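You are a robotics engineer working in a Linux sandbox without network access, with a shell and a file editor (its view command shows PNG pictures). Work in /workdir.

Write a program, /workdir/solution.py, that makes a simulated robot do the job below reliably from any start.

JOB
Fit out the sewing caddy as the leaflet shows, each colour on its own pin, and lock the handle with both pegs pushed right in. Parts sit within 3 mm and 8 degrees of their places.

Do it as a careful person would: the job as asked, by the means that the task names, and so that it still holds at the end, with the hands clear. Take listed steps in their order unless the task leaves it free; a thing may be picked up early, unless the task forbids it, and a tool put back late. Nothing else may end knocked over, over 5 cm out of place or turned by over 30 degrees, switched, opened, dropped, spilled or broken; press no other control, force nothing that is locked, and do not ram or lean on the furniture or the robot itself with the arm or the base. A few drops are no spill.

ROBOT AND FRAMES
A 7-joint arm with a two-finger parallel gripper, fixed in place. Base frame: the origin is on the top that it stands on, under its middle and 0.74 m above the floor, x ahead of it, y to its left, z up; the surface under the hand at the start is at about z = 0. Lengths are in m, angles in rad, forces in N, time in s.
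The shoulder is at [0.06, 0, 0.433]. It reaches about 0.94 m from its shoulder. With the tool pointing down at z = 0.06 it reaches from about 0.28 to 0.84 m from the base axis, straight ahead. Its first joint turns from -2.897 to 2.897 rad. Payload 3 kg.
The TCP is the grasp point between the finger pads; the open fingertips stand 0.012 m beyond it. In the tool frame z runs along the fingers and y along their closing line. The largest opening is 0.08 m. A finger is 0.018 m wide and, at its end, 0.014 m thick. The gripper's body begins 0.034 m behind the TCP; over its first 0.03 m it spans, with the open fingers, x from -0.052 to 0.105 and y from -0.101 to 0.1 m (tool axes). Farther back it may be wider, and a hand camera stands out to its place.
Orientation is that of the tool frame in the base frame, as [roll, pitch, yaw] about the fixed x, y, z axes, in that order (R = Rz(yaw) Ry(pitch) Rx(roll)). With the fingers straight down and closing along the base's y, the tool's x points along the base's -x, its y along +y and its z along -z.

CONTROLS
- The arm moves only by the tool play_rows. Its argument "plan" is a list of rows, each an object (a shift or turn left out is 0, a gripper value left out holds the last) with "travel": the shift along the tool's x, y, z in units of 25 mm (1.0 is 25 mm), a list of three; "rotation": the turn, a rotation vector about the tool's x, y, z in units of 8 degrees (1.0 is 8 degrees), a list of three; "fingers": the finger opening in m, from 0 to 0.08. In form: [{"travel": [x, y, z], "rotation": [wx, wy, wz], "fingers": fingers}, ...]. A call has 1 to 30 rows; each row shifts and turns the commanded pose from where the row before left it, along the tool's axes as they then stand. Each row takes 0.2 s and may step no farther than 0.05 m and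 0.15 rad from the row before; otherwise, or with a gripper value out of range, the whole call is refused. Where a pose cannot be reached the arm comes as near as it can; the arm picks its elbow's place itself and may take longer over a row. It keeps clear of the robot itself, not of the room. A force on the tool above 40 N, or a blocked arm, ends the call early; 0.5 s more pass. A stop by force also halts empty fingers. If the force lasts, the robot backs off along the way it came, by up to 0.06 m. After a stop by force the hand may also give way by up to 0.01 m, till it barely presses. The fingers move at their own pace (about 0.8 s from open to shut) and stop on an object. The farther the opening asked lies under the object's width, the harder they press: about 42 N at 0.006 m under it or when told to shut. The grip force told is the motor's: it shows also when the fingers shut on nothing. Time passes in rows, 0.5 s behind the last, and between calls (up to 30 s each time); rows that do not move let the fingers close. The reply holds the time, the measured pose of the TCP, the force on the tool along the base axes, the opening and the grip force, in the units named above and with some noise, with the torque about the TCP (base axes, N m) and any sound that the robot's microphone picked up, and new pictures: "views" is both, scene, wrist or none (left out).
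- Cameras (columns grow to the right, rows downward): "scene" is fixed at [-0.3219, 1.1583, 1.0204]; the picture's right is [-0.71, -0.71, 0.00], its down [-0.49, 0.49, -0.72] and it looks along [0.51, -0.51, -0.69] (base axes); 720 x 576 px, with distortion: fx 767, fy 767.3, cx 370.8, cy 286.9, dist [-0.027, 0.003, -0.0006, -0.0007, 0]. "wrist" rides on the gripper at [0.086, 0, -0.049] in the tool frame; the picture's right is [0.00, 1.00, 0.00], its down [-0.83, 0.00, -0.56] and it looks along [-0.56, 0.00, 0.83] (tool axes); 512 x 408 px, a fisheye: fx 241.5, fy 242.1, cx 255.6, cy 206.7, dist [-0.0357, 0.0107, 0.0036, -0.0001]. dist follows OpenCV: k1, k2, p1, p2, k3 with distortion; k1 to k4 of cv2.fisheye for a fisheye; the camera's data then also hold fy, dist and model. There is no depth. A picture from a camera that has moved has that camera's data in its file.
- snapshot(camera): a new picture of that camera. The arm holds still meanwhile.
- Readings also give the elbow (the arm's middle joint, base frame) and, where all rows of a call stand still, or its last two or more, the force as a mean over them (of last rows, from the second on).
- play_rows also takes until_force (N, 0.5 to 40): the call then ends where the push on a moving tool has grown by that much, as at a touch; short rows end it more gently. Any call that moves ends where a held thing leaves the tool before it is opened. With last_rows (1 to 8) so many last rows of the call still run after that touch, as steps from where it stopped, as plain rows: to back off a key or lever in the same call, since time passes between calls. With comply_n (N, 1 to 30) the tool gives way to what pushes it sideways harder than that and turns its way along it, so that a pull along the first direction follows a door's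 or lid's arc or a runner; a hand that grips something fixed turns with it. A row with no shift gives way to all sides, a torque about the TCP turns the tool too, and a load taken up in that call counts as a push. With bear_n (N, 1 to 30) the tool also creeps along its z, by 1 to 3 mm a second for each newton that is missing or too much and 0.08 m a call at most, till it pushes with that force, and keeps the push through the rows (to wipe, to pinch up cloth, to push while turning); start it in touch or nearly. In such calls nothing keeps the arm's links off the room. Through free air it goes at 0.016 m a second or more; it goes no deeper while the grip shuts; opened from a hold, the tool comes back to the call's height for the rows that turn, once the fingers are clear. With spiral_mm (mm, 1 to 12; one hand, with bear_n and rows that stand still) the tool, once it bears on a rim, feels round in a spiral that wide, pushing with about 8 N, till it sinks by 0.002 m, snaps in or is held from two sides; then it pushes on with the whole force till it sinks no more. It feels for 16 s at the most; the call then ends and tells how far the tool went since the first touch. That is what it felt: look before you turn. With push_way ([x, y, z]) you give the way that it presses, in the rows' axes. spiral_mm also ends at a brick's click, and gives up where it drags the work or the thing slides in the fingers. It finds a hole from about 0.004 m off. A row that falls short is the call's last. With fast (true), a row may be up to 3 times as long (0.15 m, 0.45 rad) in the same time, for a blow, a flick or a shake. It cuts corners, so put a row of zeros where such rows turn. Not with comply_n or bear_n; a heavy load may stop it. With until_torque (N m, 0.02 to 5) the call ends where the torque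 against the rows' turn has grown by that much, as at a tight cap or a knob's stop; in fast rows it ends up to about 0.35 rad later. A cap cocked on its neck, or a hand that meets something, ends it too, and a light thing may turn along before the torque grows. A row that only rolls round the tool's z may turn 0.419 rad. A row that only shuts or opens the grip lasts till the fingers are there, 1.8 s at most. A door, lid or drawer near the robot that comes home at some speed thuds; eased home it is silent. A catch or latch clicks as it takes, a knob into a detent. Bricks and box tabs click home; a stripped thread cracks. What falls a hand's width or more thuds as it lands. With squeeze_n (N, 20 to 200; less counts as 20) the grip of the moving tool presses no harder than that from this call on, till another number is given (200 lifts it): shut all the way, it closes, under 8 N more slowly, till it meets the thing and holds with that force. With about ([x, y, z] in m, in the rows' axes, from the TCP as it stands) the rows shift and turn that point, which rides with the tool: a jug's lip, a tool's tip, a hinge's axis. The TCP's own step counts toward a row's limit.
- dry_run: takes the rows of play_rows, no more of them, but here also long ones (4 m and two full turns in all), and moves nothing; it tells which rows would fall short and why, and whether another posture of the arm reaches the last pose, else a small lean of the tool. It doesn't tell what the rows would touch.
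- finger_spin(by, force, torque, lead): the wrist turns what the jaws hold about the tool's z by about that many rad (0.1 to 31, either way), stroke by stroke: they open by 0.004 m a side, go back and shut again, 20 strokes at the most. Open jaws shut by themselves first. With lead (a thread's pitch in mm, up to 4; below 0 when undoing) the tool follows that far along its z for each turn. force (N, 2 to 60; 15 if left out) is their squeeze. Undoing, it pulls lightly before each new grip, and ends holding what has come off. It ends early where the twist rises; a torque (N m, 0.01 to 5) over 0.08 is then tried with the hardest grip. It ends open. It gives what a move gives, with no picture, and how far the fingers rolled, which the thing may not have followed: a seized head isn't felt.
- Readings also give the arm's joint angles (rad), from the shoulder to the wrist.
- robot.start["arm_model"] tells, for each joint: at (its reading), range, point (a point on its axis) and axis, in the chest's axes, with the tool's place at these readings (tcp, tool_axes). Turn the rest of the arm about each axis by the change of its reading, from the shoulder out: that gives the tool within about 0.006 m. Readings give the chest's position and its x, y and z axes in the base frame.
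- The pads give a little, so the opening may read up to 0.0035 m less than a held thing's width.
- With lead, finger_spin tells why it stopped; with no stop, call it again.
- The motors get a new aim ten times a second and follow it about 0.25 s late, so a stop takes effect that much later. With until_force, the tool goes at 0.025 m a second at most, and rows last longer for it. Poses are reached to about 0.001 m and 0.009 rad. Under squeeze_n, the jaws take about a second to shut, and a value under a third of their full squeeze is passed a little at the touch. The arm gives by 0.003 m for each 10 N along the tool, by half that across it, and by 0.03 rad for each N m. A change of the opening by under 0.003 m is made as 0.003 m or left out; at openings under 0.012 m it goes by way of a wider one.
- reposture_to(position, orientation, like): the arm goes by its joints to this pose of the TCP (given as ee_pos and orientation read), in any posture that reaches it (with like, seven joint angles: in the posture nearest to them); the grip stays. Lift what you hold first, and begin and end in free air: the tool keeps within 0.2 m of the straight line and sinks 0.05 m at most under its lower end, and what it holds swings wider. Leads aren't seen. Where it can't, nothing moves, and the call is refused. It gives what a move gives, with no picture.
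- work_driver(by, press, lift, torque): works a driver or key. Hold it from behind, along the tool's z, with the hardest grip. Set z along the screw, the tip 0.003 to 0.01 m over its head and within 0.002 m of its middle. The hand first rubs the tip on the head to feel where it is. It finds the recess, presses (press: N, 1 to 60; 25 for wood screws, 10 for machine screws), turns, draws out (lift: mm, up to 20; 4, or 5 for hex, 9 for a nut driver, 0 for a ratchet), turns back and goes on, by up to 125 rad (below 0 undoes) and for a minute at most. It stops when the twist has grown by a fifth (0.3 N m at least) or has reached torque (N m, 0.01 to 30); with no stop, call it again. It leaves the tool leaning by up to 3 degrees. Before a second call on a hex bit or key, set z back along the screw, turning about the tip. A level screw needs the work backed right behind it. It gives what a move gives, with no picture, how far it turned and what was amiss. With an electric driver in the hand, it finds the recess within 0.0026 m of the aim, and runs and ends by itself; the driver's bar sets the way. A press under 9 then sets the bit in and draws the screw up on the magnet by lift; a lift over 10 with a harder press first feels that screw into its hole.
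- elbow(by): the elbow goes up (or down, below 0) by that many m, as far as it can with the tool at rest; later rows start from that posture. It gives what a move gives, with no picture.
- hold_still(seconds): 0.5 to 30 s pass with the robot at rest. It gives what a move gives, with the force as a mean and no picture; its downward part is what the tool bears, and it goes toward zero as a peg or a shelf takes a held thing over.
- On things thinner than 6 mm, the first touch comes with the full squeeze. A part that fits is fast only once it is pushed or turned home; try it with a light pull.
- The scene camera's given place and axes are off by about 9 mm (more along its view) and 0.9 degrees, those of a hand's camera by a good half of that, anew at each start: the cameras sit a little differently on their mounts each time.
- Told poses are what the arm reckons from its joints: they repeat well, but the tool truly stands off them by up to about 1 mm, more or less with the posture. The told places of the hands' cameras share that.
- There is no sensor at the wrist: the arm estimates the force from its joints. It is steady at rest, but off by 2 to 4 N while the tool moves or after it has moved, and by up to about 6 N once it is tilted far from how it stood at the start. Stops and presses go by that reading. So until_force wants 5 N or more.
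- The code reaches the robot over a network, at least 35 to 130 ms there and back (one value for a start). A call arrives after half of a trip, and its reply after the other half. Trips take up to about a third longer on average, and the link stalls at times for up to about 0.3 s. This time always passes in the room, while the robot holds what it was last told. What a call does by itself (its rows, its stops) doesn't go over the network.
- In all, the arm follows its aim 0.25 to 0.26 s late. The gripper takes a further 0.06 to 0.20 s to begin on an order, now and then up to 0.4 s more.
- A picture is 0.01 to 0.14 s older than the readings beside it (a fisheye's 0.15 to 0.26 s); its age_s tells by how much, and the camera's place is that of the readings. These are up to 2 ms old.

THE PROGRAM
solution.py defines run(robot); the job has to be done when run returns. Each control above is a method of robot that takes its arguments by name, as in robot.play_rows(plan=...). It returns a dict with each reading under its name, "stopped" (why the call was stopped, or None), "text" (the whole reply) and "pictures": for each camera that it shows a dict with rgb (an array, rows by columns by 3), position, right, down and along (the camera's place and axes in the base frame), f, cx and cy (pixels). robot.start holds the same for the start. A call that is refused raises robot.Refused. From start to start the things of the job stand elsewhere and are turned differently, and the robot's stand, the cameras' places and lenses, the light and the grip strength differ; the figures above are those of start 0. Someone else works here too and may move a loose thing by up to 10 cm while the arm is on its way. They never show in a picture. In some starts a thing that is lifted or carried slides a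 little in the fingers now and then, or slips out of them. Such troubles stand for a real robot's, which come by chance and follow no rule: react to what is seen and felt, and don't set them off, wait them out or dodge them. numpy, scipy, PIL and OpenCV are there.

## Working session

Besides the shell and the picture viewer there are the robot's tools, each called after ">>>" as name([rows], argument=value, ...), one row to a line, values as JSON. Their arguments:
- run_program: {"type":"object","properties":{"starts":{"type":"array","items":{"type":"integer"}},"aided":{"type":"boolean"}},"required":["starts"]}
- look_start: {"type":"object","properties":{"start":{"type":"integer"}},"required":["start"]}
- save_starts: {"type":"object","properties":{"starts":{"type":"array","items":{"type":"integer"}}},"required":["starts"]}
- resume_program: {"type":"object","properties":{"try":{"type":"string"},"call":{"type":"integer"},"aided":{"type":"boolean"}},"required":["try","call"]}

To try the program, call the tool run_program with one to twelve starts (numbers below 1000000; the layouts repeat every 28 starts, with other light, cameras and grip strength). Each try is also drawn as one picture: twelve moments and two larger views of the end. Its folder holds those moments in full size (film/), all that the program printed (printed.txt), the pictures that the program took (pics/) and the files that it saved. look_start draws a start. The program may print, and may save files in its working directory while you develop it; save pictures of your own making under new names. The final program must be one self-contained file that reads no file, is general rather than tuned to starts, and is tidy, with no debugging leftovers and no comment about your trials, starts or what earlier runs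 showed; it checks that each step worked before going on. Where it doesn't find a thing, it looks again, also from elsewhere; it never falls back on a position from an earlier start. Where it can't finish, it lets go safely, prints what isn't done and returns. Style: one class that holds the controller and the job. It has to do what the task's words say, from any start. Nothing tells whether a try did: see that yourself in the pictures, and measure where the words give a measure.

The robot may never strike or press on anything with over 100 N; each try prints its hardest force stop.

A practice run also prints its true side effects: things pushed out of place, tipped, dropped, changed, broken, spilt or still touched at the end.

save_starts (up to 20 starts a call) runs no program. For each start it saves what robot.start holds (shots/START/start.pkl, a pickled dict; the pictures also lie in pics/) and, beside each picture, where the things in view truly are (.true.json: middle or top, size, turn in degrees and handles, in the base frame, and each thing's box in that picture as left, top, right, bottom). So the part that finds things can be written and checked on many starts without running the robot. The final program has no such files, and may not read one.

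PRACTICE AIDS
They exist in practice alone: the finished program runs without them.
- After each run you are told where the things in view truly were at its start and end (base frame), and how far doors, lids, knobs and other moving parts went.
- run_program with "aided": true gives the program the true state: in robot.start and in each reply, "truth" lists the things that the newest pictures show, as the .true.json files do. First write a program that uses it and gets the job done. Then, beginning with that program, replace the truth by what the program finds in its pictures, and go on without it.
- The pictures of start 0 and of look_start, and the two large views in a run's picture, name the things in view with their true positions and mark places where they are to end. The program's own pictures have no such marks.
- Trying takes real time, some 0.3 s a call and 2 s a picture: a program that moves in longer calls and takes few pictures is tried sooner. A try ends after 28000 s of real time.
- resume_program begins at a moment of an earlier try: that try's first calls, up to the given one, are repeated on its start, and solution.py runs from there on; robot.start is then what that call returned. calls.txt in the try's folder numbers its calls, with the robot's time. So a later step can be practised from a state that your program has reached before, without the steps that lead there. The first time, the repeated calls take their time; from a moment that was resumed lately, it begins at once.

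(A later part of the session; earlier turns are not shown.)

```bash
cd /workdir/dev; cat src/00_head.py src/10_geometry.py src/12_colour.py src/15_consts.py
```

```text
"""Fits out the sewing caddy.

Every thing is modelled as boxes and turned pieces. The models are found in the pictures by
colour and outline, fitted to the edges there, and used to pick grasps that clear the rest.
"""
from collections import namedtuple
from contextlib import suppress
from itertools import product
from types import SimpleNamespace

import cv2
import numpy as np
from numpy.linalg import norm
from scipy.spatial.transform import Rotation

MM = 0.001
DEG = np.pi / 180
UP = np.array([0.0, 0.0, 1.0])

Shape = namedtuple("Shape", "boxes cones lathes drums colours middle radius")
Hold = namedtuple("Hold", "cost pose width rock play rough", defaults=[np.eye(4), 0, False])
Exit = namedtuple("Exit", "level aside pose joints")
Way = namedtuple("Way", "cost where first joints opening")
Errand = namedtuple("Errand", "cost places entry extra", defaults=[0, 0])
Plan = namedtuple("Plan", "cost hold pick errand")


def require(condition, otherwise):
    if not condition:
        raise RuntimeError(otherwise)


# ---------------------------------------------------------------- poses

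def pose(rotation=np.eye(3), place=(0, 0, 0)):
    matrix = np.eye(4)
    matrix[:3, :3], matrix[:3, 3] = rotation, place
    return matrix


def shift(x=0.0, y=0.0, z=0.0):
    return pose(place=(x, y, z))


def turn(axis, angle):
    return pose(Rotation.from_euler(axis, angle).as_matrix())


def twist(vector):
    """The pose of a shift (first three numbers) and a rotation vector."""
    return pose(Rotation.from_rotvec(vector[3:]).as_matrix(), vector[:3])


def untwist(matrix):
    return np.r_[matrix[:3, 3], Rotation.from_matrix(matrix[:3, :3]).as_rotvec()]


def inverse(matrix):
    return np.linalg.inv(matrix)


def apply(matrix, points):
    """Points moved by one pose, or by each of a stack of poses."""
    place = matrix[:3, 3] if matrix.ndim == 2 else matrix[..., None, :3, 3]
    return np.asarray(points) @ np.swapaxes(matrix[..., :3, :3], -1, -2) + place


def unit(vector):
    return vector / (norm(vector, axis=-1, keepdims=True) + 1e-12)


def along(axis, place):
    """A pose at the place with its z along the axis and its y level."""
    z = unit(np.asarray(axis, float))
    y = unit(np.cross(UP, z)) if abs(z[2]) < 0.99999 else np.array([0.0, 1.0, 0.0])
    return pose(np.c_[np.cross(y, z), y, z], place)


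def gap(one, other):
    """The distance and the angle between two poses."""
    step = untwist(inverse(one) @ other)
    return norm(step[:3]), norm(step[3:])


def blend(one, other, share):
    return one @ twist(untwist(inverse(one) @ other) * share)


def slant(axis, other=(0, 0, 1)):
    return np.arccos(np.clip(np.dot(axis, other), -1, 1))


def tilt_cost(tools):
    tilt = slant(-tools[..., :3, 2])
    return np.where(tilt < 75 * DEG, (tilt / (30 * DEG)) ** 2, np.inf)


def levers(frame, points, slopes):
    """How values with these slopes at the points change as the points shift and turn with the frame."""
    slopes = slopes @ frame[:3, :3]
    return np.c_[slopes, np.cross(apply(inverse(frame), points), slopes)]


# ---------------------------------------------------------------- shapes

def box(x0, x1, y0, y1, z0, z1, colour):
    return "box", np.array([sorted((x0, x1)), sorted((y0, y1)), sorted((z0, z1))]).T * MM, colour


def lathe(profile, x=0.0, y=0.0):
    """A turned piece: rows of radius, height and the colour up to that point."""
    return "lathe", np.array([(x, y) + row[:2] for row in profile]) * MM, [row[2] for row in profile[1:]]


def solid(*pieces):
    """Gathers boxes and turned pieces (given in mm) into one shape."""
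    boxes = [piece for piece in pieces if piece[0] == "box"]
    lathes = [piece for piece in pieces if piece[0] == "lathe"]
    cones = [np.c_[rows[:-1], rows[1:, 2:]] for _, rows, _ in lathes]
    hulls = [corners for _, corners, _ in boxes]
    drums = [(*rows[0, :2], rows[:, 2].max(), rows[:, 3].min(), rows[:, 3].max()) for _, rows, _ in lathes]
    ends = np.array(hulls + [[(x - r, y - r, z0), (x + r, y + r, z1)] for x, y, r, z0, z1 in drums])
    low, high = ends[:, 0].min(0), ends[:, 1].max(0)
    return Shape(np.array(hulls).reshape(-1, 2, 3), np.vstack(cones + [np.zeros((0, 6))]),
                 [piece[1:] for piece in lathes], np.array(drums).reshape(-1, 5),
                 [piece[2] for piece in boxes] + [colour for piece in lathes for colour in piece[2]],
                 (low + high) / 2, norm(high - low) / 2)


def cast(shape, where, eye, rays):
    """How far each ray from the eye goes till it meets the shape, and which face that is."""
    eye, rays = apply(inverse(where), eye), rays @ where[:3, :3]
    depth, face = np.full(len(rays), np.inf), np.full(len(rays), -1)
    aim = shape.middle - eye
    near = np.flatnonzero(norm(aim - rays * np.maximum(rays @ aim, 0)[:, None], axis=1) < shape.radius)
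    if not len(near):
        return depth, face
    rays = np.where(np.abs(rays[near]) < 1e-4, 1e-4, rays[near])
    ends = (shape.boxes - eye)[None] / rays[:, None, None]
    enter, leave = ends.min(2).max(2), ends.max(2).min(2)
    hits = [np.where((enter < leave) & (enter > 0), enter, np.inf)]
    x, y, r0, z0, r1, z1 = shape.cones.T
    t0, dt = (z0 - eye[2]) / rays[:, 2:], (z1 - z0) / rays[:, 2:]
    ax, ay = eye[0] - x + t0 * rays[:, :1], eye[1] - y + t0 * rays[:, 1:2]
    bx, by = dt * rays[:, :1], dt * rays[:, 1:2]
    a, b = bx * bx + by * by - (r1 - r0) ** 2, ax * bx + ay * by - r0 * (r1 - r0)
    with np.errstate(invalid="ignore", divide="ignore"):
        root = np.sqrt(b * b - a * (ax * ax + ay * ay - r0 * r0))
        share = np.array([(-b - root) / a, (-b + root) / a])
        t = t0 + share * dt
        hits.append(np.where((share >= 0) & (share <= 1) & (t > 0), t, np.inf).min(0))
    hits = np.hstack(hits)
    depth[near] = hits.min(1)
    face[near] = np.where(np.isfinite(depth[near]), hits.argmin(1), -1)
    return depth, face


def mirrored(shape, where, points, faces, rays):
    """The rays as the faces of a turned shape throw them back at these points."""
    _, _, r0, z0, r1, z1 = shape.cones[faces].T
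    radial = unit(apply(inverse(where), points)[:, :2])
    normals = unit(np.c_[radial * (z1 - z0)[:, None], r0 - r1]) @ where[:3, :3].T
    return rays - 2 * normals * (rays * normals).sum(1, keepdims=True)


def distance(shape, where, points, within=0.05):
    """Signed distance of the points from the shape, up to a limit; turned pieces count as full drums."""
    flat, middle = points.reshape(-1, 3), apply(where, shape.middle)
    least = np.full(len(flat), within)
    near = np.flatnonzero(np.einsum("ni,ni->n", flat - middle, flat - middle) < (shape.radius + within) ** 2)
    x, y, z = apply(inverse(where), flat[near]).T
    offsets = [[np.abs(v - (low + high) / 2) - (high - low) / 2 for v, (low, high) in zip((x, y, z), corners.T)]
               for corners in shape.boxes]
    offsets += [[np.hypot(x - x0, y - y0) - r, np.abs(z - (z0 + z1) / 2) - (z1 - z0) / 2]
                for x0, y0, r, z0, z1 in shape.drums]
    least[near] = np.min([norm(np.maximum(d, 0), axis=0) + np.minimum(np.max(d, 0), 0) for d in offsets], 0)
    return np.minimum(least, within).reshape(points.shape[:-1])


def spread(length, spacing):
    count = max(1, int(round(length / spacing)))
    return (np.arange(count)[:, None] + 0.5) / count


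def skin(shape, spacing):
    """Points all over the shape's faces, edges included."""
    patches = []
    for corners in shape.boxes:
        ticks = [np.linspace(low, high, int(np.ceil((high - low) / spacing)) + 1) for low, high in corners.T]
        grid = np.stack(np.meshgrid(*ticks), -1).reshape(-1, 3)
        patches.append(grid[((grid == corners[0]) | (grid == corners[1])).any(1)])
    for x, y, r0, z0, r1, z1 in shape.cones:
        rings = np.linspace((r0, z0), (r1, z1), int(np.ceil(np.hypot(r1 - r0, z1 - z0) / spacing)) + 1)
        rings = [(r, z, 2 * np.pi * spread(2 * np.pi * r, spacing)) for r, z in rings]
        patches.append(np.vstack([np.c_[x + r * np.cos(a), y + r * np.sin(a), z + 0 * a] for r, z, a in rings]))
    return np.vstack(patches)


def creased(shape, points, tangents):
    """Which points on the edges of a shape's boxes are no mere seam between two flush boxes."""
    u, v = np.roll(tangents, 1, 1), np.roll(tangents, 2, 1)
    around = (points + 0.1 * MM * np.array([u + v, u - v, v - u, -u - v]))[:, :, None]
    return ((around > shape.boxes[:, 0]) & (around < shape.boxes[:, 1])).all(3).any(2).sum(0) % 2 == 1


def outline(shape, where, eye, spacing):
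    """Points and directions of the shape's creases and contours as seen from the eye (shape's frame)."""
    eye = apply(inverse(where), eye)
    points, tangents = [np.zeros((0, 3))], [np.zeros((0, 3))]

    def line(start, end):
        shares = spread(norm(end - start), spacing)
        points.append(start + shares * (end - start))
        tangents.append(np.tile(unit(end - start), (len(shares), 1)))

    for corners in shape.boxes:
        for axis in range(3):
            u, v = (axis + 1) % 3, (axis + 2) % 3
            for i, j in ((0, 0), (0, 1), (1, 0), (1, 1)):
                faces_eye = (eye[u] > corners[i, u]) == i or (eye[v] > corners[j, v]) == j
                if faces_eye and corners[1, axis] - corners[0, axis] > spacing / 2:
                    ends = corners.copy()
                    ends[:, u], ends[:, v] = corners[i, u], corners[j, v]
                    line(*ends)
    points, tangents = np.vstack(points), np.vstack(tangents)
    real = creased(shape, points, tangents)
    points, tangents = [points[real]], [tangents[real]]
    for rows, colours in shape.lathes:
        centre, r, z = np.r_[rows[0, :2], 0], rows[:, 2], rows[:, 3]
        away, bearing = np.hypot(*(eye - centre)[:2]) + 1e-9, np.arctan2(*(eye - centre)[1::-1])
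        steps = unit(np.c_[np.diff(r), np.diff(z)])
        for k, (dr, dz) in enumerate(steps):
            cosine = (r[k] + dr / dz * (eye[2] - z[k])) / away if dz > 0.01 else 2
            if abs(cosine) < 1 and np.hypot(r[k + 1] - r[k], z[k + 1] - z[k]) > spacing / 3:
                for angle in bearing + np.arccos(cosine) * np.array([1, -1]):
                    radial = np.array([np.cos(angle), np.sin(angle), 0])
                    line(centre + r[k] * radial + z[k] * UP, centre + r[k + 1] * radial + z[k + 1] * UP)
        for k in np.flatnonzero(r > 0):
            angles = 2 * np.pi * spread(2 * np.pi * r[k], spacing)[:, 0]
            before, after = max(k - 1, 0), min(k, len(steps) - 1)
            facing = [dz * (away * np.cos(angles - bearing) - r[k]) > dr * (eye[2] - z[k])
                      for dr, dz in steps[[before, after]]]
            crease = before == after or steps[before] @ steps[after] < 0.75 or colours[before] != colours[after]
            angles = angles[facing[0] | facing[1] if crease else facing[0] != facing[1]]
            points.append(centre + np.c_[r[k] * np.cos(angles), r[k] * np.sin(angles), z[k] + 0 * angles])
            tangents.append(np.c_[-np.sin(angles), np.cos(angles), 0 * angles])
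    return np.vstack(points), np.vstack(tangents)


# ---------------------------------------------------------------- lenses

def told_camera(picture):
    axes = Rotation.from_matrix(np.transpose([picture["right"], picture["down"], picture["along"]]))
    return pose(axes.as_matrix(), picture["position"])


def project(lens, camera, points):
    """Pixels of points for a camera at the given pose."""
    x, y, z = np.moveaxis((points - camera[:3, 3]) @ camera[:3, :3], -1, 0)
    k, radius = lens["dist"], np.hypot(x, y) + 1e-12
    if lens["model"] == "fisheye":
        angle = np.arctan2(radius, z)
        scale = angle * np.polyval([*k[3::-1], 1], angle * angle) / radius
    else:
        z = np.maximum(z, 0.3 * radius + 1e-6)
        scale = np.polyval([k[4], k[1], k[0], 1], (radius / z) ** 2) / z
    return np.stack([lens["cx"] + lens["f"] * scale * x, lens["cy"] + lens["fy"] * scale * y], -1)


def sight(lens, camera, pixels):
    """Unit rays through pixels for a camera at the given pose."""
    x, y = (pixels[..., 0] - lens["cx"]) / lens["f"], (pixels[..., 1] - lens["cy"]) / lens["fy"]
    k, fisheye = lens["dist"], lens["model"] == "fisheye"
    bent = true = np.hypot(x, y) + 1e-12
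    for _ in range(6):
        true = bent / np.polyval([*k[3::-1], 1] if fisheye else [k[4], k[1], k[0], 1], true * true)
    angle = true if fisheye else np.arctan(true)
    return np.stack([np.sin(angle) * x / bent, np.sin(angle) * y / bent, np.cos(angle)], -1) @ camera[:3, :3].T


def sample(image, pixels):
    """The image's values at any array of pixels."""
    flat = pixels.reshape(-1, 2).astype(np.float32)
    padded = np.resize(flat, (len(flat) // 1024 + 1, 1024, 2)) if len(flat) else np.zeros((1, 1, 2), np.float32)
    values = cv2.remap(image, padded, None, cv2.INTER_LINEAR, borderMode=cv2.BORDER_REPLICATE)
    return values.reshape(-1, *image.shape[2:])[:len(flat)].reshape(pixels.shape[:-1] + image.shape[2:])


# ---------------------------------------------------------------- colours

# Logarithms of red to green, blue to green and brightness, less the mat's: the middle, then the spread.
COLOURS = dict(
    mat=(0, -0.02, -0.2, 0.12, 0.12, 0.9), paper=(0.45, -0.48, 0.8, 0.3, 0.22, 0.7),
    table=(0.84, -1.08, 0.1, 0.18, 0.2, 1), wood=(0.7, -1.06, 0.1, 0.2, 0.28, 1.3),
    felt=(0.48, -0.79, 0.4, 0.11, 0.15, 0.9), walnut=(0.9, -0.86, -0.7, 0.24, 0.28, 1.3),
    brass=(0.87, -1.8, -0.4, 0.35, 0.55, 1.3), black=(0.4, -0.42, -2, 0.4, 0.45, 0.8),
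    red=(2.15, -0.3, -1.3, 0.5, 0.3, 0.9), orange=(1.6, -1.7, -0.3, 0.3, 0.42, 1.2),
    yellow=(0.75, -2.3, -0.5, 0.18, 0.42, 1.2), green=(-0.5, -1.4, -1.1, 0.28, 0.3, 1.1),
    blue=(-0.22, 0.85, -1, 0.28, 0.35, 1.1), purple=(1.07, 0.8, -1.3, 0.25, 0.32, 1.1),
    velvet=(2.3, -0.15, -0.25, 0.7, 0.2, 0.55), pink=(1.05, -0.07, 0.5, 0.4, 0.14, 0.8),
    steel=(0.3, -0.38, -0.6, 0.15, 0.18, 1.2), shine=(0.3, -0.38, 0.4, 0.12, 0.15, 0.9),
    hollow=(0.5, -0.7, -1, 0.4, 0.6, 1.3), cream=(0.42, -0.66, 1.05, 0.16, 0.25, 0.7))


def tones_of(light):
    """Colour ratios and brightness, with the camera's softening of bright lights undone."""
    red, green, blue = np.moveaxis(np.log((light + 0.004) / (1.15 - light)), -1, 0)
    return np.dstack([red - green, blue - green, np.log(light.mean(2) + 0.004)])


def mat_tone(tones):
    """The mat's tone in a picture: the commonest one among the bluest of the muted colours."""
    tones = tones[(norm(tones[..., :2], axis=2) < 0.8) & (tones[..., 2] > -2.8)]
    blueness = tones[:, 1] - tones[:, 0]
    tone = np.median(tones[blueness >= np.percentile(blueness, 92)], 0)
    for _ in range(3):
        tone = np.median(tones[norm((tones - tone)[:, :2], axis=1) < 0.12], 0)
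    return tone


def likeness(tones, colours):
    return np.exp(-0.5 * (((tones - colours[..., :3]) / colours[..., 3:]) ** 2).sum(-1))


def ridges(plan):
    """What stands out as narrow in a ground plan."""
    return plan - cv2.GaussianBlur(plan, (0, 0), 2.5)


def grain_of(light):
    """How clearly an edge runs through each pixel, as the cosine and sine of twice its direction."""
    dx, dy = (cv2.Sobel(np.log(light + 0.02), -1, *order, scale=1 / 8) for order in ((1, 0), (0, 1)))
    xx, yy, xy = (dx * dx).sum(2), (dy * dy).sum(2), (dx * dy).sum(2)
    return cv2.GaussianBlur(np.dstack([yy - xx, -2 * xy]) / (xx + yy + 0.01)[..., None], (0, 0), 1.2)


# ---------------------------------------------------------------- settings

def slack(across, up, tilt, spin):
    """How far a fit may move a thing (mm and degrees), along and about the axes that it is told in."""
    return np.array([across * MM, across * MM, up * MM, tilt * DEG, tilt * DEG, spin * DEG])


SIDES = (1, -1)
SPINS = np.array([turn("z", angle) for angle in np.arange(0, 360, 15) * DEG])
FINE_SPINS = np.array([turn("z", angle * DEG) for angle in (0, 5, -5)])
HALF_TURNS = SPINS[::12]
FLIP = turn("x", np.pi)

ROW = np.repeat([25 * MM, 8 * DEG], 3)
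GIVE = 0.3 * MM
STRETCHED_ELBOW = 0.47
WRIST_RADIUS, ELBOW_RADIUS = 0.062, 0.085
FOREARM = [(0, -0.04), (0, 0.02), (0, 0.078), (0.25, 0), (0.22, 0.06), (0.5, 0.01)]
HUB = np.array([0.4, 0, 0])
HIGH_POSTURE = np.array([np.nan, -0.4, 0, 2.6, 0, 0.95, np.nan])
DETOURS = list(product(np.arange(0.09, 0.37, 0.03), np.array([(0, 0), (0.05, 0), (0, 0.05), (0, 0.12), (0.15, 0)])))
ROOM = 22 * MM

GAMMA = 1.6
GAZE = shift(0.086, 0, -0.048) @ turn("y", -20 * DEG)
DISC = 1.15 * np.array([(x, y, 0) for x, y in product(np.linspace(-1, 1, 21), repeat=2) if np.hypot(x, y) < 1.01])
SQUARE = np.array(list(product(range(-3, 4), range(-3, 4), [0]))) * MM
CUBE = np.array(list(product(range(-3, 4), range(-3, 4), (-1.5, 0, 1.5)))) * MM
CELL = 6 * MM
GROUND = np.arange(-0.4, 1.2, CELL), np.arange(-1.1, 1.1, CELL)
ATTITUDES = [UP, -UP, *SPINS[:, :3, 0], *(SPINS[::3] @ turn("y", 35 * DEG))[:, :3, 2]]
SEEN, SURE = 0.22, 0.42
FIXED = slack(1e-3, 1e-3, 1e-3, 1e-3)
LOOSE = slack(3, 1.5, 10, 10)
RESTING = slack(1, 0.3, 0.3, 1)
STEADY = slack(1.5, 0.3, 0.15, 0.5)
IN_HAND = np.array([0.1 * MM, 0.4 * MM, 0.1 * MM, 0.3 * DEG, 1.5 * DEG, 0.3 * DEG])

# What is looked at on the mat (mm), from how far (mm), from which side and how far off the vertical (degrees).
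TOUR = [((-280, -130), 270, 0, 25), ((-260, -150), 250, -90, 20), ((-30, -140), 240, 180, 20),
        ((0, -140), 250, -90, 20), ((0, -140), 240, 70, 12), ((30, -140), 240, 0, 20), ((200, -270), 250, 135, 10),
        ((290, -100), 260, 180, 25), ((290, -90), 260, -90, 20), ((340, -110), 230, 60, 15)]
OUTSKIRTS = np.array([(480, -60, 20), (60, -380, 20), (-260, -380, 20), (0, -140, 20), (400, 150, 20)]) * MM
TOUR_OPENINGS = [0.08, 0.08, 0.05, 0.03, 0.015, 0.065, 0.08, 0.08, 0.08, 0.08]

ATTEMPTS = 12
PLAY = 7 * MM
HOVER, RETREAT, BERTH = 65 * MM, 40 * MM, 10 * MM
LEANS = np.union1d(np.arange(-140, 141, 10), [-135, -45, 45, 135]) * DEG
ROCKS = np.array([shift(z=4 * MM) @ turn("x", angle * DEG) @ shift(z=-4 * MM) for angle in (0, 6.5, -6.5)])
SPOTS = np.array([shift(x * MM, y * MM, 9 * MM) for x in range(-320, 321, 20) for y in range(-225, 40, 20)])
SHOVES = 45 * MM * SPINS[::6, :3, 0]
SWIRL = np.array([(np.cos(0.8 * k), np.sin(0.8 * k)) for k in range(24)]) * np.linspace(0.3, 1.8, 24)[:, None] * MM
PROBES = np.array([(0, 0), (0, 0), (1.3, 0), (-1.3, 0), (0, 1.2), (0, -1.2), (2.6, 0), (-2.6, 0)]) * MM
```

```bash
cd /workdir/dev; cat src/20_models.py
```

```text
# ---------------------------------------------------------------- the things (sizes in mm)

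PINS = dict(red=-102, orange=-64, yellow=-19, green=19, blue=64, purple=102)
FLOOR = 20

CADDY = solid(
    box(-126, 126, -81, 81, 10, FLOOR, "felt"),
    *[box(-135, 135, 81 * s, 90 * s, 10, 50, "walnut") for s in SIDES],
    *[box(126 * s, 135 * s, -81, 81, 10, 50, "walnut") for s in SIDES],
    *[box(120.5 * s, 126 * s, 3.4 * t, 8 * t, FLOOR, 47.5, "walnut") for s in SIDES for t in SIDES],
    *[box(x + 3.4 * t, x + 8 * t, 75.5 * s, 81 * s, FLOOR, 47.5, "walnut")
      for x in (-42, 42) for s in SIDES for t in SIDES],
    *[box(146 * s, 151 * s, -13.5, 13.5, 11, 49.5, "brass") for s in SIDES],
    *[box(135 * s, 146 * s, 8.4 * t, 13.5 * t, 11, 49.5, "brass") for s in SIDES for t in SIDES],
    *[lathe([(2.5, FLOOR), (2.5, 51.5, "brass"), (1.8, 54.5, "brass"), (0, 54.5, "brass")], x, 43)
      for x in PINS.values()],
    lathe([(28, FLOOR), (28, 28.5, "wood"), (24, 28.5, "wood"), (24, FLOOR, "wood")], -82, -42),
    lathe([(16.2, FLOOR), (16.2, 40, "wood"), (11.3, 40, "wood"), (11.3, FLOOR, "wood")], -18, -42),
    lathe([(12, FLOOR), (12, 46, "wood"), (6.4, 46, "wood")], 21, -42),
    lathe([(6.4, 46), (4.7, 58, "wood"), (0, 58, "wood")], 21, -42),
    lathe([(13, FLOOR), (13, 50, "wood"), (2, 50, "wood")], 83, -42),
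    lathe([(2, 50), (2, 66, "brass"), (0, 66, "brass")], 83, -42))
CADDY_OUTSIDE, CADDY_INSIDE = np.array([135, 90, 50]) * MM, np.array([126, 81]) * MM
LONG_DIVIDER = solid(
    box(-38.6, 38.6, -3, 3, 0, 36, "wood"),
    *[box(45.4 * s, 125.5 * s, -3, 3, 0, 36, "wood") for s in SIDES],
    *[box(38.6 * s, 45.4 * s, -3, 3, 0, 18, "wood") for s in SIDES])
CROSS_DIVIDER = solid(
    box(-80.5, 80.5, -3, 3, 18, 36, "wood"), *[box(3.4 * s, 80.5 * s, -3, 3, 0, 18, "wood") for s in SIDES])
HANDLE = solid(
    box(-145.2, 145.2, -7.5, 7.5, 111, 125, "walnut"),
    *[box(135.5 * s, 145.5 * s, -7.8, 7.8, 0, 111, "walnut") for s in SIDES])
REELS = {colour: solid(lathe([
    (3.3, 8), (3.3, 0, "hollow"), (14.5, 0, "wood"), (14.5, 3.5, "wood"), (13.6, 3.5, "wood"), (13.6, 48.5, colour),
    (14.5, 48.5, "wood"), (14.5, 52, "wood"), (3.3, 52, "wood"), (3.3, 44, "hollow")])) for colour in PINS}
PINCUSHION = solid(lathe([
    (0, 0), (23, 0, "wood"), (23, 37, "wood"), (22, 37, "wood"),
    *[(22 * np.cos(a), 37 + 20 * np.sin(a), "velvet") for a in np.arange(15, 91, 15) * DEG]]))
THIMBLE = solid(lathe([
    (0, 15), (7.2, 15, "steel"), (7.2, 0, "steel"), (10.1, 0, "shine"), (9.4, 17, "shine"), (8.2, 20.9, "shine"),
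    (0.1, 21.2, "shine"), (0, 23, "shine")]))
NEEDLE_CASE = solid(lathe([
    (0, 0), (10, 0, "black"), (10, 51.5, "black"), (11, 51.5, "brass"), (11, 67, "brass"), (7, 74, "brass"),
    (0, 74, "brass")]))
BOBBIN = solid(lathe([(2.7, 0), (10.5, 0, "pink"), (10.5, 12, "pink"), (2.7, 12, "pink"), (2.7, 0, "hollow")]))
PEG = solid(lathe([(0, 0), (1.9, 0, "wood"), (3.9, 3, "wood"), (3.9, 24, "wood")]),
            lathe([(3.9, 24), (9, 24, "cream"), (9, 40, "cream"), (0, 40, "cream")]))

# Where a divider can lie on the caddy's rim, its top edge standing out: x, y and the turn of its pose.
LEDGES = [(x, -67.5 * s, 90 - 90 * s) for x in (0, 48, -48) for s in SIDES] + [(112.5 * s, 0, 90 * s) for s in SIDES]

MAT_TOP = 9
MAT = solid(box(-360, 360, -259.5, 259.5, 5, MAT_TOP - 0.3, "wood"), box(-352, 352, -251.5, 251.5, 8, MAT_TOP, "mat"))
TABLE = solid(box(-1200, 1200, -1200, 1200, -50, 0, "table"),
              box(-1200, 1200, 275, 400, 0, 900, "paper"), box(740, 900, -1200, 275, 0, 900, "paper"))
RESTS = solid(
    *[box(224 * s, 242 * s, -218, -192, MAT_TOP, 17, "wood") for s in SIDES],
    *[box(224 * s, 242 * s, 7 * t - 205, 13.3 * t - 205, 17, 20, "wood") for s in SIDES for t in SIDES],
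    *[box(206 * s, 217 * s, -213, -197, MAT_TOP, 22, "wood") for s in SIDES],
    *[box(x - 7, x + 7, 7, 24, MAT_TOP, 17, "wood") for x in (-93, 93)],
    *[box(x - 8.5, x + 8.5, y - 7, y + 7, MAT_TOP, 17, "wood") for x in (-215, -275) for y in (-100, 12)],
    *[box(-352, -324, y - 12, y + 12, MAT_TOP, 27, "wood") for y in (-230, 51)],
    *[box(340 + 11.5 * s, 340 + 17 * s, -6.5, 27.5, MAT_TOP, 25, "wood") for s in SIDES],
    *[box(323, 357, 10.5 + 11.5 * s, 10.5 + 17 * s, MAT_TOP, 25, "wood") for s in SIDES])
WORKPLACE = solid(box(-480, 725, -520, 250, -50, 200, "wood"))
LEAFLET = solid(box(-210, 210, 0, 3, 0, 297, "paper"), box(-210, 210, 3, 80, 0, 160, "paper"))
LEAFLET_ON_MAT = shift(0, 62.6 * MM, 15 * MM) @ turn("x", -30.8 * DEG)
PEDESTAL = solid(box(-300, 147, -130, 217, 67, 102, "black"), lathe([(100, 102), (100, 520, "paper")], 50, 0))

PAD_LINES = np.array([[(8.8, 1.5, 9.4), (8.8, 7, 9.4)], [(8.8, 9.4, 8), (8.8, 9.4, -5)],
                      [(-6.9, 6, -6.6), (-6.9, 1.5, -6.6)]])
PAD_NORMALS = np.repeat([(0, 0, 1), (0, 1, 0), (-1, 0, 0), (0, 0, 1), (0, -1, 0), (-1, 0, 0)], 8, 0) * MM
BODY = solid(box(-22, 22, -103, 103, -108, -32, "paper"))
PALM = solid(
    box(-20, 20, -94, 94, -45, -34, "paper"), box(-20, 20, -101, 101, -108, -45, "paper"),
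    box(-52, -20, -17, 17, -80, -43, "black"),
    box(76, 108, -13, 13, -80, -48, "black"), box(20, 90, -10, 10, -96, -72, "black"),
    lathe([(44, -158), (44, -108, "paper")]), lathe([(36, -150), (36, -112, "paper"), (0, -112, "paper")], -37, -37))


def fingers(opening):
    y = opening / 2 / MM
    return solid(*[box(-x, x, (y + inner) * s, (y + outer) * s, z0, z1, "black") for s in SIDES
                   for x, inner, outer, z0, z1 in ((9, 0, 14, -6, 12), (10, 7, 20, -16, -6), (10.5, 12, 26, -34, -16))])


def pad_edges(opening):
    """Points and directions of the pads' tips, outer edges and far top edges, as the hand's camera sees them."""
    ends = PAD_LINES * MM + (0, opening / 2, 0)
    ends = np.vstack([ends, ends * (1, -1, 1)])
    ways = ends[:, 1:] - ends[:, :1]
    return (ends[:, :1] + spread(8, 1) * ways).reshape(-1, 3), unit(ways[:, 0]).repeat(8, 0)


def thing(name, shape, where=None, mark=None, **more):
    return SimpleNamespace(name=name, shape=shape, pose=where, mark=mark, held=False, berth=0, **more)


def at(x, y, z, axis="z", angle=0):
    return shift(x * MM, y * MM, z * MM) @ turn(axis, angle * DEG)


def grasp(point, lean, back):
    """The tool's pose over a frame: leaning about the closing line, y, and staying so many mm back."""
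    return point @ turn("y", lean * DEG) @ FLIP @ shift(z=-back * MM)


def peg_rescues():
    """Holds for a peg that is hard to get at: by its pin, askew on its head, or by its ends as a jaw sweeps it in."""
    holds = [Hold(3, grasp(at(0, 0, 11), lean, 7), 7.8 * MM) for lean in range(-180, 180, 15)]
    for skew, lean, s in product((18, -18, 33, -33), range(-30, 31, 15), SIDES):
        over = grasp(at(0, 0, 32, "x", skew), 90 * s + lean, 7 + abs(lean) / 15)
        holds.append(Hold(5 + abs(skew) / 20, over, 23 * MM, rough=True))
    holds += [Hold(7, grasp(at(0, 0, 33), 90 * s, 11.5), 18 * MM, rough=True) for s in SIDES]
    offsets = [(5, 0), (8.5, 0), (8, 5), (8, -5)]
    for skew, sweep, s, (back, aside) in product((0, 12, -12), (0, 16, -16), SIDES, offsets):
        over = grasp(at(aside, 0, 20, "x", 90 * s) @ turn("z", skew * DEG), 0, back)
        holds.append(Hold(3 + abs(skew) / 6 + abs(sweep) / 8 + abs(aside) / 5, over, 40 * MM,
                          at(0, 0, sweep), 2 * abs(sweep) * MM, rough=True))
    return holds


def handle_rescues():
    """Holds for a handle that has fallen over: by an arm."""
    return [Hold(3 + back / 5, grasp(at(140.5 * s, 0, z, "z", 90), lean * t, back), 10 * MM, rough=True)
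            for s, t, z, back, lean in product(SIDES, SIDES, (80, 45), (3, 8, 11), range(40, 151, 10))]


def divider_rescues(*stations):
    """Holds for a divider that has fallen over, so many mm from its middle.

    It is pinched across its width, or, where a finger can get under its top edge, rocked up by the
    closing jaws till it lies flat between them.
    """
    holds = []
    for x, s in product(np.outer(stations, SIDES).ravel(), SIDES):
        for back, rock, lean in product((0, 4), (20, 32, 42), (0, 20, -20)):
            lift = 33 * np.tan(rock * DEG)
            holds.append(Hold(2 + back / 2, grasp(at(x, 0, 35), lean, back), 6 * MM,
                              at(0, 0, 35, "x", rock * s) @ at(0, -lift * s, -35), 2 * lift * MM))
        for back, skew in product((6, 10, 12), range(-24, 25, 12)):
            over = grasp(at(x, 0, 18, "x", 90 * s + skew), 0, back - 0.3 * abs(skew))
            holds.append(Hold(0.5 + back / 4 + abs(skew) / 10, over, 36 * MM))
    return holds


def kit():
    """The parts in the leaflet's order.

    A mark is the colour that a small part is known by, and how high on the part that is; a long
    part has a rest on the mat instead. A seat is the part's pose in the caddy, the entry how far
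    back along its z it is clear of that. A hold, the best first, is a point (x, z) of the part,
    how far the TCP stays behind that point, and the hand's roll about the part's x.
    """
    def part(name, shape, seat, entry, width, holds, mark=None, rest=None, flips=False, rescues=()):
        alike, middle = SPINS if mark else HALF_TURNS, shape.middle
        holds = [Hold(0.4 * rank, at(x, 0, z, "x", roll) @ turn("y", lean) @ FLIP @ shift(z=-back * MM),
                      (width + 5 * bool(roll)) * MM)
                 for rank, (x, z, back, roll) in enumerate(holds) for lean in LEANS]
        if mark and shape is not PEG:
            holds += [Hold(3, shift(*middle) @ turn("x", 90 * DEG * s) @ shift(z=-back * MM), 2 * middle[2])
                      for s in SIDES for back in (5, 8.5)]
        points = skin(shape, 6 * MM)
        return thing(
            name, shape, mark=mark, rest=rest, seat=seat, entry=entry * MM, holds=holds, points=points,
            rescues=list(rescues), ends=middle + np.outer(SIDES, (0 if mark else points[:, 0].max(), 0, 0)),
            alike=np.vstack([alike, shift(*2 * middle) @ FLIP @ alike]) if flips else alike,
            last=None, sure=False, fitted=None, shifts=0, tries=0, presses=0)

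    return [
        part("long divider", LONG_DIVIDER, at(0, 0, FLOOR), 30, 6,
             [(x, 35, back, 0) for back in (0, 3) for x in (0, 22, -22, 62, -62, 95, -95)],
             rest=at(0, 15.5, MAT_TOP), rescues=divider_rescues(20, 60, 100)),
        *[part("cross divider", CROSS_DIVIDER, at(42 * s, 0, FLOOR, "z", 90), 30, 6,
               [(x * t, 33, 0, 0) for x in (18, 60) for t in SIDES],
               rest=at(30 * s - 245, -44.5, MAT_TOP, "z", 90), rescues=divider_rescues(20, 60)) for s in SIDES],
        *[part(f"{colour} reel", REELS[colour], at(x, 43, FLOOR), 34.5, 29,
               [(0, 42, 0, 0), (0, 44, 4, 0), (0, 44, 8, 0)], (colour, 26), flips=True) for colour, x in PINS.items()],
        part("pincushion", PINCUSHION, at(-82, -42, FLOOR), 8.5, 46, [(0, 32, 4, 0), (0, 34, 8, 0)], ("velvet", 45)),
        part("thimble", THIMBLE, at(21, -42, 46), 12, 20, [(0, 11, 4, 0), (0, 12, 7, 0), (0, 11, 9, 0)], ("shine", 12)),
        part("needle case", NEEDLE_CASE, at(-18, -42, FLOOR), 20, 22,
             [(0, 60, 0, 0), (0, 60, 6, 0), (0, 60, 9, 0), (0, 30, 8, 0)], ("brass", 62)),
        part("bobbin", BOBBIN, at(83, -42, 50), 16, 21, [(0, 6, 8, 0), (0, 8, 8.5, 0)], ("pink", 6), flips=True),
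        part("handle", HANDLE, at(0, 0, 16), 33.5, 16,
             [(70, 118, 0, 0), (0, 118, 0, 0), *[(0, 118, 0, 40 * s) for s in SIDES]],
             rest=at(-338, -89.5, MAT_TOP, "z", 90), rescues=handle_rescues()),
        *[part("peg", PEG, at(127 * s, 0, 36, "y", 90 * s), 24, 18,
               [(0, z, back, 0) for z, back in ((38, 5), (38, 7.5), (41, 5), (41, 7.5), (40, 9.5))], ("cream", 32),
               rest=at(200 * s, -203.5, 28, "y", 90 * s), rescues=peg_rescues()) for s in SIDES]]
```

```bash
cd /workdir/dev; cat src/30_arm.py src/40_fit.py
```

```text
class CaddyFitter:
    """The robot's controller and the job."""

    def __init__(self, robot):
        self.robot = robot
        model, chest = robot.start["arm_model"], robot.start["chest position"]
        self.home, self.limits = np.array(model["at"]), np.array(model["range"])
        self.limits[3, 0] = STRETCHED_ELBOW
        self.pivots, self.axes = np.array(model["point"]) + chest, unit(np.array(model["axis"]))
        self.home_tool = pose(Rotation.from_matrix(np.transpose(model["tool_axes"])).as_matrix(),
                              np.add(model["tcp"], chest))
        self.palm_points = skin(PALM, 11 * MM)
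        self.mat, self.table, self.rests = thing("mat", MAT), thing("table", TABLE), thing("rests", RESTS)
        self.leaflet, self.caddy = thing("leaflet", LEAFLET), thing("caddy", CADDY, shoved=False)
        self.parts = kit()
        self.things = [self.mat, self.table, self.rests, self.leaflet, self.caddy,
                       thing("pedestal", PEDESTAL, np.eye(4)), *self.parts]
        self.tints, self.dice, self.whim = {}, np.random.default_rng(0), 0
        self.note(robot.start)
        self.aim = self.tool
        self.mount = self.told_mount = inverse(self.tool) @ told_camera(robot.start["pictures"]["wrist"])

    # ------------------------------------------------------------ kinematics

    def forward(self, joints):
        """Tool poses, joint places and joint axes for a stack of postures."""
        chain, places, axes = np.eye(4)[None].repeat(len(joints), 0), [], []
        for angles, pivot, axis in zip((joints - self.home).T, self.pivots, self.axes):
            places.append(chain[:, :3, :3] @ pivot + chain[:, :3, 3])
            axes.append(chain[:, :3, :3] @ axis)
            link = np.eye(4)[None].repeat(len(joints), 0)
            link[:, :3, :3] = Rotation.from_rotvec(np.outer(angles, axis)).as_matrix()
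            link[:, :3, 3] = pivot - link[:, :3, :3] @ pivot
            chain = chain @ link
        return chain @ self.home_tool, np.stack(places, 1), np.stack(axes, 1)

    def postures(self, goals, seed=None):
        """Joint angles for a stack of tool poses, and how far each stays from its limits (-1: no way)."""
        if seed is None:
            wrist = goals[:, :3, 3] - 0.2 * goals[:, :3, 2] - self.pivots[0]
            seed = np.tile([0, 0.4, 0, 2.1, 0, 0.65, 0], (len(goals), 1))
            seed[:, 0] = np.arctan2(wrist[:, 1], wrist[:, 0])
            neutral = self.forward(seed)[0]
            x, y = np.einsum("nij,nik->knj", neutral[:, :3, :2], goals[:, :3, :2])
            roll = np.arctan2(x[:, 1] - y[:, 0], x[:, 0] + y[:, 1])
            seed[:, 6] = (roll - self.limits[6].mean() + np.pi) % (2 * np.pi) - np.pi + self.limits[6].mean()
        joints = np.broadcast_to(seed, (len(goals), 7))
        low, high = self.limits.T
        for left in range(50, 0, -1):
            tools, places, axes = self.forward(joints)
            turns = Rotation.from_matrix(goals[:, :3, :3] @ tools[:, :3, :3].transpose(0, 2, 1)).as_rotvec()
            error = np.c_[goals[:, :3, 3] - tools[:, :3, 3], 0.3 * turns]
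            levers = np.dstack([np.cross(axes, tools[:, None, :3, 3] - places), 0.3 * axes])
            jacobian = levers.transpose(0, 2, 1)
            solver = levers @ inverse(jacobian @ levers + 1e-4 * np.eye(6))
            ease = np.maximum(low + 0.35 - joints, 0) - np.maximum(joints - high + 0.35, 0)
            ease[:, 2] -= 0.15 * joints[:, 2]
            ease[:, 4] -= 0.3 * joints[:, 4] * np.exp(-(joints[:, 5] / 0.25) ** 2)
            ease = ease[..., None] * (left > 8)
            step = (solver @ (error[..., None] - jacobian @ ease) + ease)[..., 0]
            joints = np.clip(joints + step / np.maximum(1, np.abs(step).max(1, keepdims=True) / 0.3), low, high)
        margin = np.minimum(joints - low, high - joints).min(1)
        return joints, np.where(norm(error, axis=1) < 1 * MM, margin, -1)

    # ------------------------------------------------------------ moving

    def note(self, reply):
        """Takes in a reply's readings; tells whether the call ran to its end."""
        self.tool = pose(Rotation.from_euler("xyz", reply["orientation"]).as_matrix(), reply["ee_pos"])
        self.joints, self.opening, self.reply = np.array(reply["joint angles"]), reply["width"], reply
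        ran = not reply["stopped"] and not any("out of reach" in key for key in reply)
        if not ran:
            self.aim = self.tool
        for part in self.in_hand():
            if self.opening < 1.2 * MM or "left the tool" in (reply["stopped"] or ""):
                self.let_go(part)
                self.lose(part, "slipped out of the fingers")
        return ran

    def lead(self, stops, **options):
        """Leads the tool through these poses, one a row; tells whether it got to the last."""
        for batch in (stops[k:k + 30] for k in range(0, len(stops), 30)):
            steps = [untwist(inverse(one) @ other) for one, other in zip([self.aim, *batch], batch)]
            rows = [{"travel": step[:3], "rotation": step[3:]} for step in np.round(steps / ROW, 6).tolist()]
            self.aim = batch[-1]
            if not self.note(self.robot.play_rows(plan=rows, **options)):
                return False
        return True

    def line_to(self, goal, pace):
        way, spin = gap(self.aim, goal)
        count = int(np.ceil(max(way / pace, spin / 0.1, 1)))
        return [blend(self.aim, goal, (k + 1) / count) for k in range(count)]

    def move(self, goal, pace=0.025, rest=2):
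        """Moves the tool straight to a pose, by at most `pace` a row."""
        require(self.lead(self.line_to(goal, pace) + [goal] * rest), "the arm was held up")

    def feel(self, goal, pace, force):
        """Moves the tool straight toward a pose, till it meets this force."""
        start, way = self.aim, (goal - self.aim)[:3, 3]
        if not self.lead(self.line_to(goal, pace) + [goal] * 2, until_force=force):
            self.aim = blend(start, goal, way @ (self.tool - start)[:3, 3] / (way @ way + 1e-12))

    def grip(self, opening):
        self.note(self.robot.play_rows(plan=[{"fingers": float(np.clip(opening, 0, 0.08))}]))

    def exits(self, tool, joints, load):
        """The poses that the tool can rise to with its load, straight or moving to the middle or off the base."""
        hub = HUB if self.mat.pose is None else apply(self.mat.pose, (0, -0.2, 0))
        ways = unit(np.array([hub - tool[:3, 3], tool[:3, 3] - self.pivots[0]])[:, :2])
        vias = np.array([shift(*step @ ways, max(level - tool[2, 3], 0)) @ tool for level, step in DETOURS])
        raised, margins = self.postures(vias, joints)
        room = self.least_distance(apply(np.linspace(tool, vias, 8).reshape(-1, 4, 4), load), 8 * MM).reshape(8, -1)
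        return [Exit(level, sum(step), via, joints if np.allclose(via, tool) else posture)
                for (level, step), via, posture, margin, free in zip(DETOURS, vias, raised, margins, room.T)
                if np.allclose(via, tool) or margin > 0.03 and free.min() > free[0] - 2 * MM]

    def clear(self, one, other, load, room):
        """Whether the arm and its load keep this much room as the joints go from one posture to the other."""
        swing = np.linspace(one, other, 25)
        elbow = self.elbow_room(swing)
        return (self.arm_room(swing).min() > room and elbow.min() > min(elbow[0] - 3 * MM, 0)
                and self.least_distance(apply(self.forward(swing)[0], load), 2 * room).min() > room)

    def route(self, goal, joints, load):
        """An exit and the postures from there toward a goal: the least detour, else by high postures; or None."""
        def high(end):
            return np.where(np.isnan(HIGH_POSTURE), end.joints, HIGH_POSTURE)

        ends = self.exits(self.tool, self.joints, load), self.exits(goal, joints, load)
        pairs = [(out, back) for out, back in product(*ends) if out.level == back.level]
        for out, back in sorted(pairs, key=lambda pair: pair[0].level + pair[0].aside + pair[1].aside):
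            if self.clear(out.joints, back.joints, load, ROOM):
                return out, [back.joints]
        for room in (ROOM, ROOM / 2):
            out, back = (next((end for end in side if self.clear(end.joints, high(end), load, room)), None)
                         for side in ends)
            if out and back:
                return out, [high(out), high(back), back.joints]
        return None

    def swing(self, joints, halvings=3):
        """Goes by the joints to a posture, in halves if the robot refuses the whole; tells whether it got there."""
        goal = self.forward(joints[None])[0][0]
        try:
            reply = self.robot.reposture_to(position=list(goal[:3, 3]), like=list(joints),
                                            orientation=list(Rotation.from_matrix(goal[:3, :3]).as_euler("xyz")))
        except self.robot.Refused:
            return halvings > 0 and all(self.swing(stop, halvings - 1) for stop in ((self.joints + joints) / 2, joints))
        self.aim = goal
        require(self.note(reply), "the arm was held up")
        return True

    def reach(self, goal, joints):
        """Brings the tool to a pose and posture; tells whether there was a way.

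        If the arm comes to its exit in another posture than was foreseen, that is made good or the way planned anew.
        """
        load = np.vstack([self.palm_points, skin(fingers(self.opening), 8 * MM)]
                         + [apply(part.pose, part.points) for part in self.in_hand()])
        for _ in range(4):
            if not (route := self.route(goal, joints, load)):
                break
            out, stops = route
            if gap(self.tool, out.pose)[0] > 2 * MM:
                self.lead(self.line_to(out.pose, 0.025))
                require(not self.reply["stopped"], "the arm was held up")
            for detour in ([], [out.joints]):
                if self.clear(self.joints, (detour + stops)[0], load, 0.4 * ROOM):
                    if arrived := all(self.swing(stop) for stop in detour + stops):
                        self.move(goal)
                    return arrived
        return False

    def travel(self, goal, joints):
        require(self.reach(goal, joints), "there is no clear way for the arm")

    # ------------------------------------------------------------ clearance

    def in_hand(self):
        return [part for part in self.parts if part.held]

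    def obstacles(self):
        return [other for other in self.things if other.pose is not None and not other.held]

    def least_distance(self, points, within, skip=None):
        """How near each stack of points comes to the things, less the berth that they are to be given."""
        stacked = tuple(range(1, points.ndim - 1))
        return np.min([distance(other.shape, other.pose, points, within + other.berth).min(stacked) - other.berth
                       for other in self.obstacles() if other is not skip], 0)

    def arm_room(self, joints):
        """How far wrist and forearm, which bulges to one side, stay from the things, for a stack of postures."""
        tools, places, axes = self.forward(joints)
        wrist, forearm = places[:, 5], places[:, 3] - places[:, 5]
        spine = [wrist + share * forearm + aside * axes[:, 5] for share, aside in FOREARM]
        spine.append(apply(tools, [(0, 0, -0.21)])[:, 0])
        return self.least_distance(np.stack(spine, 1), 0.12) - WRIST_RADIUS

    def elbow_room(self, joints):
        """How far the elbow stays from the things, for a stack of postures."""
        _, places, axes = self.forward(joints)
        elbow, wrist = places[:, 3], places[:, 5]
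        hump = wrist + axes[:, 4] * ((elbow - wrist) * axes[:, 4]).sum(1, keepdims=True)
        knobs = np.stack([elbow + 0.06 * axes[:, 3], elbow - 0.06 * axes[:, 3], hump], 1)
        return self.least_distance(knobs, 0.12) - ELBOW_RADIUS

    def rate(self, paths, opening, part=None):
        """Costs and first postures of short paths (a stack of stacks of tool poses); inf where barred."""
        cost, joints = tilt_cost(paths[:, -1]), np.zeros((len(paths), 7))
        hand = ((skin(fingers(opening), 4.5 * MM), 0.5 * MM, 6 * MM, part), (self.palm_points, 2 * MM, 14 * MM, None))
        for (poses, weight), (points, least, ample, skip) in product(((paths[:, -1:], 0), (paths, 3)), hand):
            if len(free := np.flatnonzero(np.isfinite(cost))):
                room = self.least_distance(apply(poses[free], points), ample, skip)
                cost[free] += np.where(room > least, weight * ((ample - room) / (ample - least)) ** 2, np.inf)
        if len(free := np.flatnonzero(np.isfinite(cost))):
            last, last_margin = self.postures(paths[free, -1])
            joints[free], first_margin = self.postures(paths[free, 0], last)
            margin = np.minimum(first_margin, last_margin)
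            strain = np.maximum([np.abs(joints[free] - last).max(1), np.abs(joints[free, 2])], 0.35) - 0.35
            cost[free] += 4 * strain[0] + np.minimum(12 * strain[1], 4)
            room = np.min([self.arm_room(last), self.elbow_room(last), self.elbow_room(joints[free])], 0)
            cost[free] += np.where((margin > 0.025) & (room > 0),
                                   30 * np.maximum(0.35 - margin, 0) ** 2 + 4 * (margin < 0.08), np.inf)
        return cost + self.whim * self.dice.random(len(cost)), joints
    # ------------------------------------------------------------ seeing

    def view_of(self, picture, on_hand=True):
        """Prepares a picture. For the hand's camera, its told place and the tool's reading are averaged."""
        light = cv2.GaussianBlur((picture["rgb"].astype(np.float32) / 255) ** GAMMA, (0, 0), 0.6)
        tool = blend(self.tool, told_camera(picture) @ inverse(self.told_mount), 0.5) if on_hand else self.tool
        tones = tones_of(light)
        if on_hand not in self.tints:
            self.tints[on_hand] = mat_tone(tones)
        return SimpleNamespace(
            lens=picture, light=light, tones=tones - self.tints[on_hand], grain=grain_of(light), on_hand=on_hand,
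            tool=tool, opening=self.opening, nudge=np.zeros(6),
            slack=slack(0.2, 0.2, 0.07, 0.07) if on_hand else slack(10, 15, 1, 1))

    def look(self):
        """A picture of the hand's camera, taken at rest."""
        self.lead([self.aim] * 2, views="wrist")
        return self.view_of(self.reply["pictures"]["wrist"])

    def camera(self, view):
        return (view.tool @ self.mount if view.on_hand else told_camera(view.lens)) @ twist(view.nudge)

    @staticmethod
    def placed(item, view):
        return view.tool @ item.pose if item.held else item.pose

    def in_sight(self, points, view):
        """Which points lie in the picture and behind no known thing."""
        camera, lens = self.camera(view), view.lens
        pixels, eye = project(lens, camera, points), camera[:3, 3]
        seen = ((pixels > 4) & (pixels < np.array(view.light.shape[1::-1]) - 5)).all(1)
        if view.on_hand:
            seen &= norm(pixels - (lens["cx"], lens["cy"]), axis=1) < 1.01 * lens["f"]
        screens = [(other.shape, self.placed(other, view)) for other in self.things
                   if other.pose is not None and other is not self.table and other is not self.rests]
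        for shape, where in screens + [(BODY, view.tool), (fingers(view.opening), view.tool)]:
            rays = points[seen] - eye
            seen[seen] = cast(shape, where, eye, unit(rays))[0] > norm(rays, axis=1) - 1.5 * MM
        return seen

    def edges(self, item, view, spacing=3.5):
        """The visible points and directions of a thing's outline, about `spacing` pixels apart."""
        if item is self.caddy:
            self.follow_caddy()
        where, eye = self.placed(item, view), self.camera(view)[:3, 3]
        away = max(norm(apply(where, item.shape.middle) - eye), 1.2 * item.shape.radius)
        points, tangents = outline(item.shape, where, eye, spacing * away / view.lens["f"])
        points = apply(where, points)
        seen = self.in_sight(points, view)
        return points[seen], tangents[seen] @ where[:3, :3].T

    def match(self, view, camera, points, tangents, reach):
        """Finds the best edge within `reach` pixels across each outline point.

        Gives how far it is, how that changes as the point moves, and how much it is to be trusted.
        """
        pixels = project(view.lens, camera, points)
        spans = (project(view.lens, camera, points[:, None] + 1e-6 * np.eye(3)) - pixels[:, None]) / 1e-6
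        ways = unit((spans * tangents[..., None]).sum(1))
        normals = ways[:, ::-1] * (1, -1)
        ticks = np.arange(-reach - 1, reach + 1.01, 0.5)
        lines = pixels[:, None] + ticks[:, None] * normals[:, None]
        profile = sum(sample(view.light, lines + side * ways[:, None]) for side in (-1.2, 0, 1.2)) / 3
        profile /= (profile.mean((1, 2), keepdims=True) + 0.003) ** 0.7
        slope = norm(profile[:, 2:] - profile[:, :-2], axis=2)
        before, peak, after = slope[:, :-2], slope[:, 1:-1], slope[:, 2:]
        merit = peak * (peak >= before) * (peak > after) * np.exp(-2 * (ticks[2:-2] / reach) ** 2)
        best = np.arange(len(points)), merit.argmax(1)
        between = 0.25 * (before - after)[best] / ((before - 2 * peak + after)[best] - 1e-9)
        offsets = ticks[2:-2][best[1]] + np.clip(between, -0.5, 0.5)
        trust = np.clip((peak[best] - 0.04) / 0.16, 0, 1) * (merit[best] > 0) / (1 + (4 * offsets / reach) ** 2)
        return offsets, (spans * normals[:, None]).sum(2), trust

    def refine(self, slacks, views, reaches=(4, 3, 2, 1.5), calibrate=False):
        """Fits things, given as pairs with their slack, to the edges in the views.

        With `calibrate`, the place of the hand's camera is fitted too, helped by the finger pads.
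        """
        sigma = np.concatenate([given for _, given in slacks] + [view.slack for view in views]
                               + [slack(6, 8, 0.7, 0.7) if calibrate else FIXED])
        moved = np.array([np.zeros(6) for _ in slacks] + [view.nudge for view in views] + [np.zeros(6)])
        for reach in reaches:
            normal, pull = np.diag(sigma ** -2), -moved.ravel() / sigma ** 2
            pivots = [pose(place=apply(item.pose, item.shape.middle) * (not item.held)) for item, _ in slacks]
            for j, view in enumerate(views, len(slacks)):
                marks = [(*self.edges(item, view), i, item.held) for i, (item, _) in enumerate(slacks)]
                if calibrate and view.on_hand:
                    points, tangents = pad_edges(view.opening)
                    marks.append((apply(view.tool, points), tangents @ view.tool[:3, :3].T, None, True))
                for points, tangents, i, held in marks:
                    camera = view.tool @ self.mount if held and view.on_hand else self.camera(view)
                    offsets, slopes, trust = self.match(view, camera, points, tangents, reach)
                    jacobian = np.zeros((len(points), len(moved), 6))
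                    if i is not None:
                        jacobian[:, i] = levers(view.tool @ pivots[i] if held else pivots[i], points, slopes)
                    jacobian[:, j] = -levers(camera, points, slopes) * (not held)
                    jacobian[:, -1] = -levers(camera, points, slopes) * view.on_hand
                    jacobian = jacobian.reshape(-1, len(sigma))
                    normal += jacobian.T @ (jacobian * trust[:, None])
                    pull += jacobian.T @ (trust * offsets)
            steps = np.linalg.solve(normal, pull).reshape(-1, 6)
            moved += steps
            for (item, _), pivot, step in zip(slacks, pivots, steps):
                item.pose = pivot @ twist(step) @ inverse(pivot) @ item.pose
            for view, nudge in zip(views, moved[len(slacks):]):
                view.nudge = nudge.copy()
            self.mount = self.mount @ twist(steps[-1])
```

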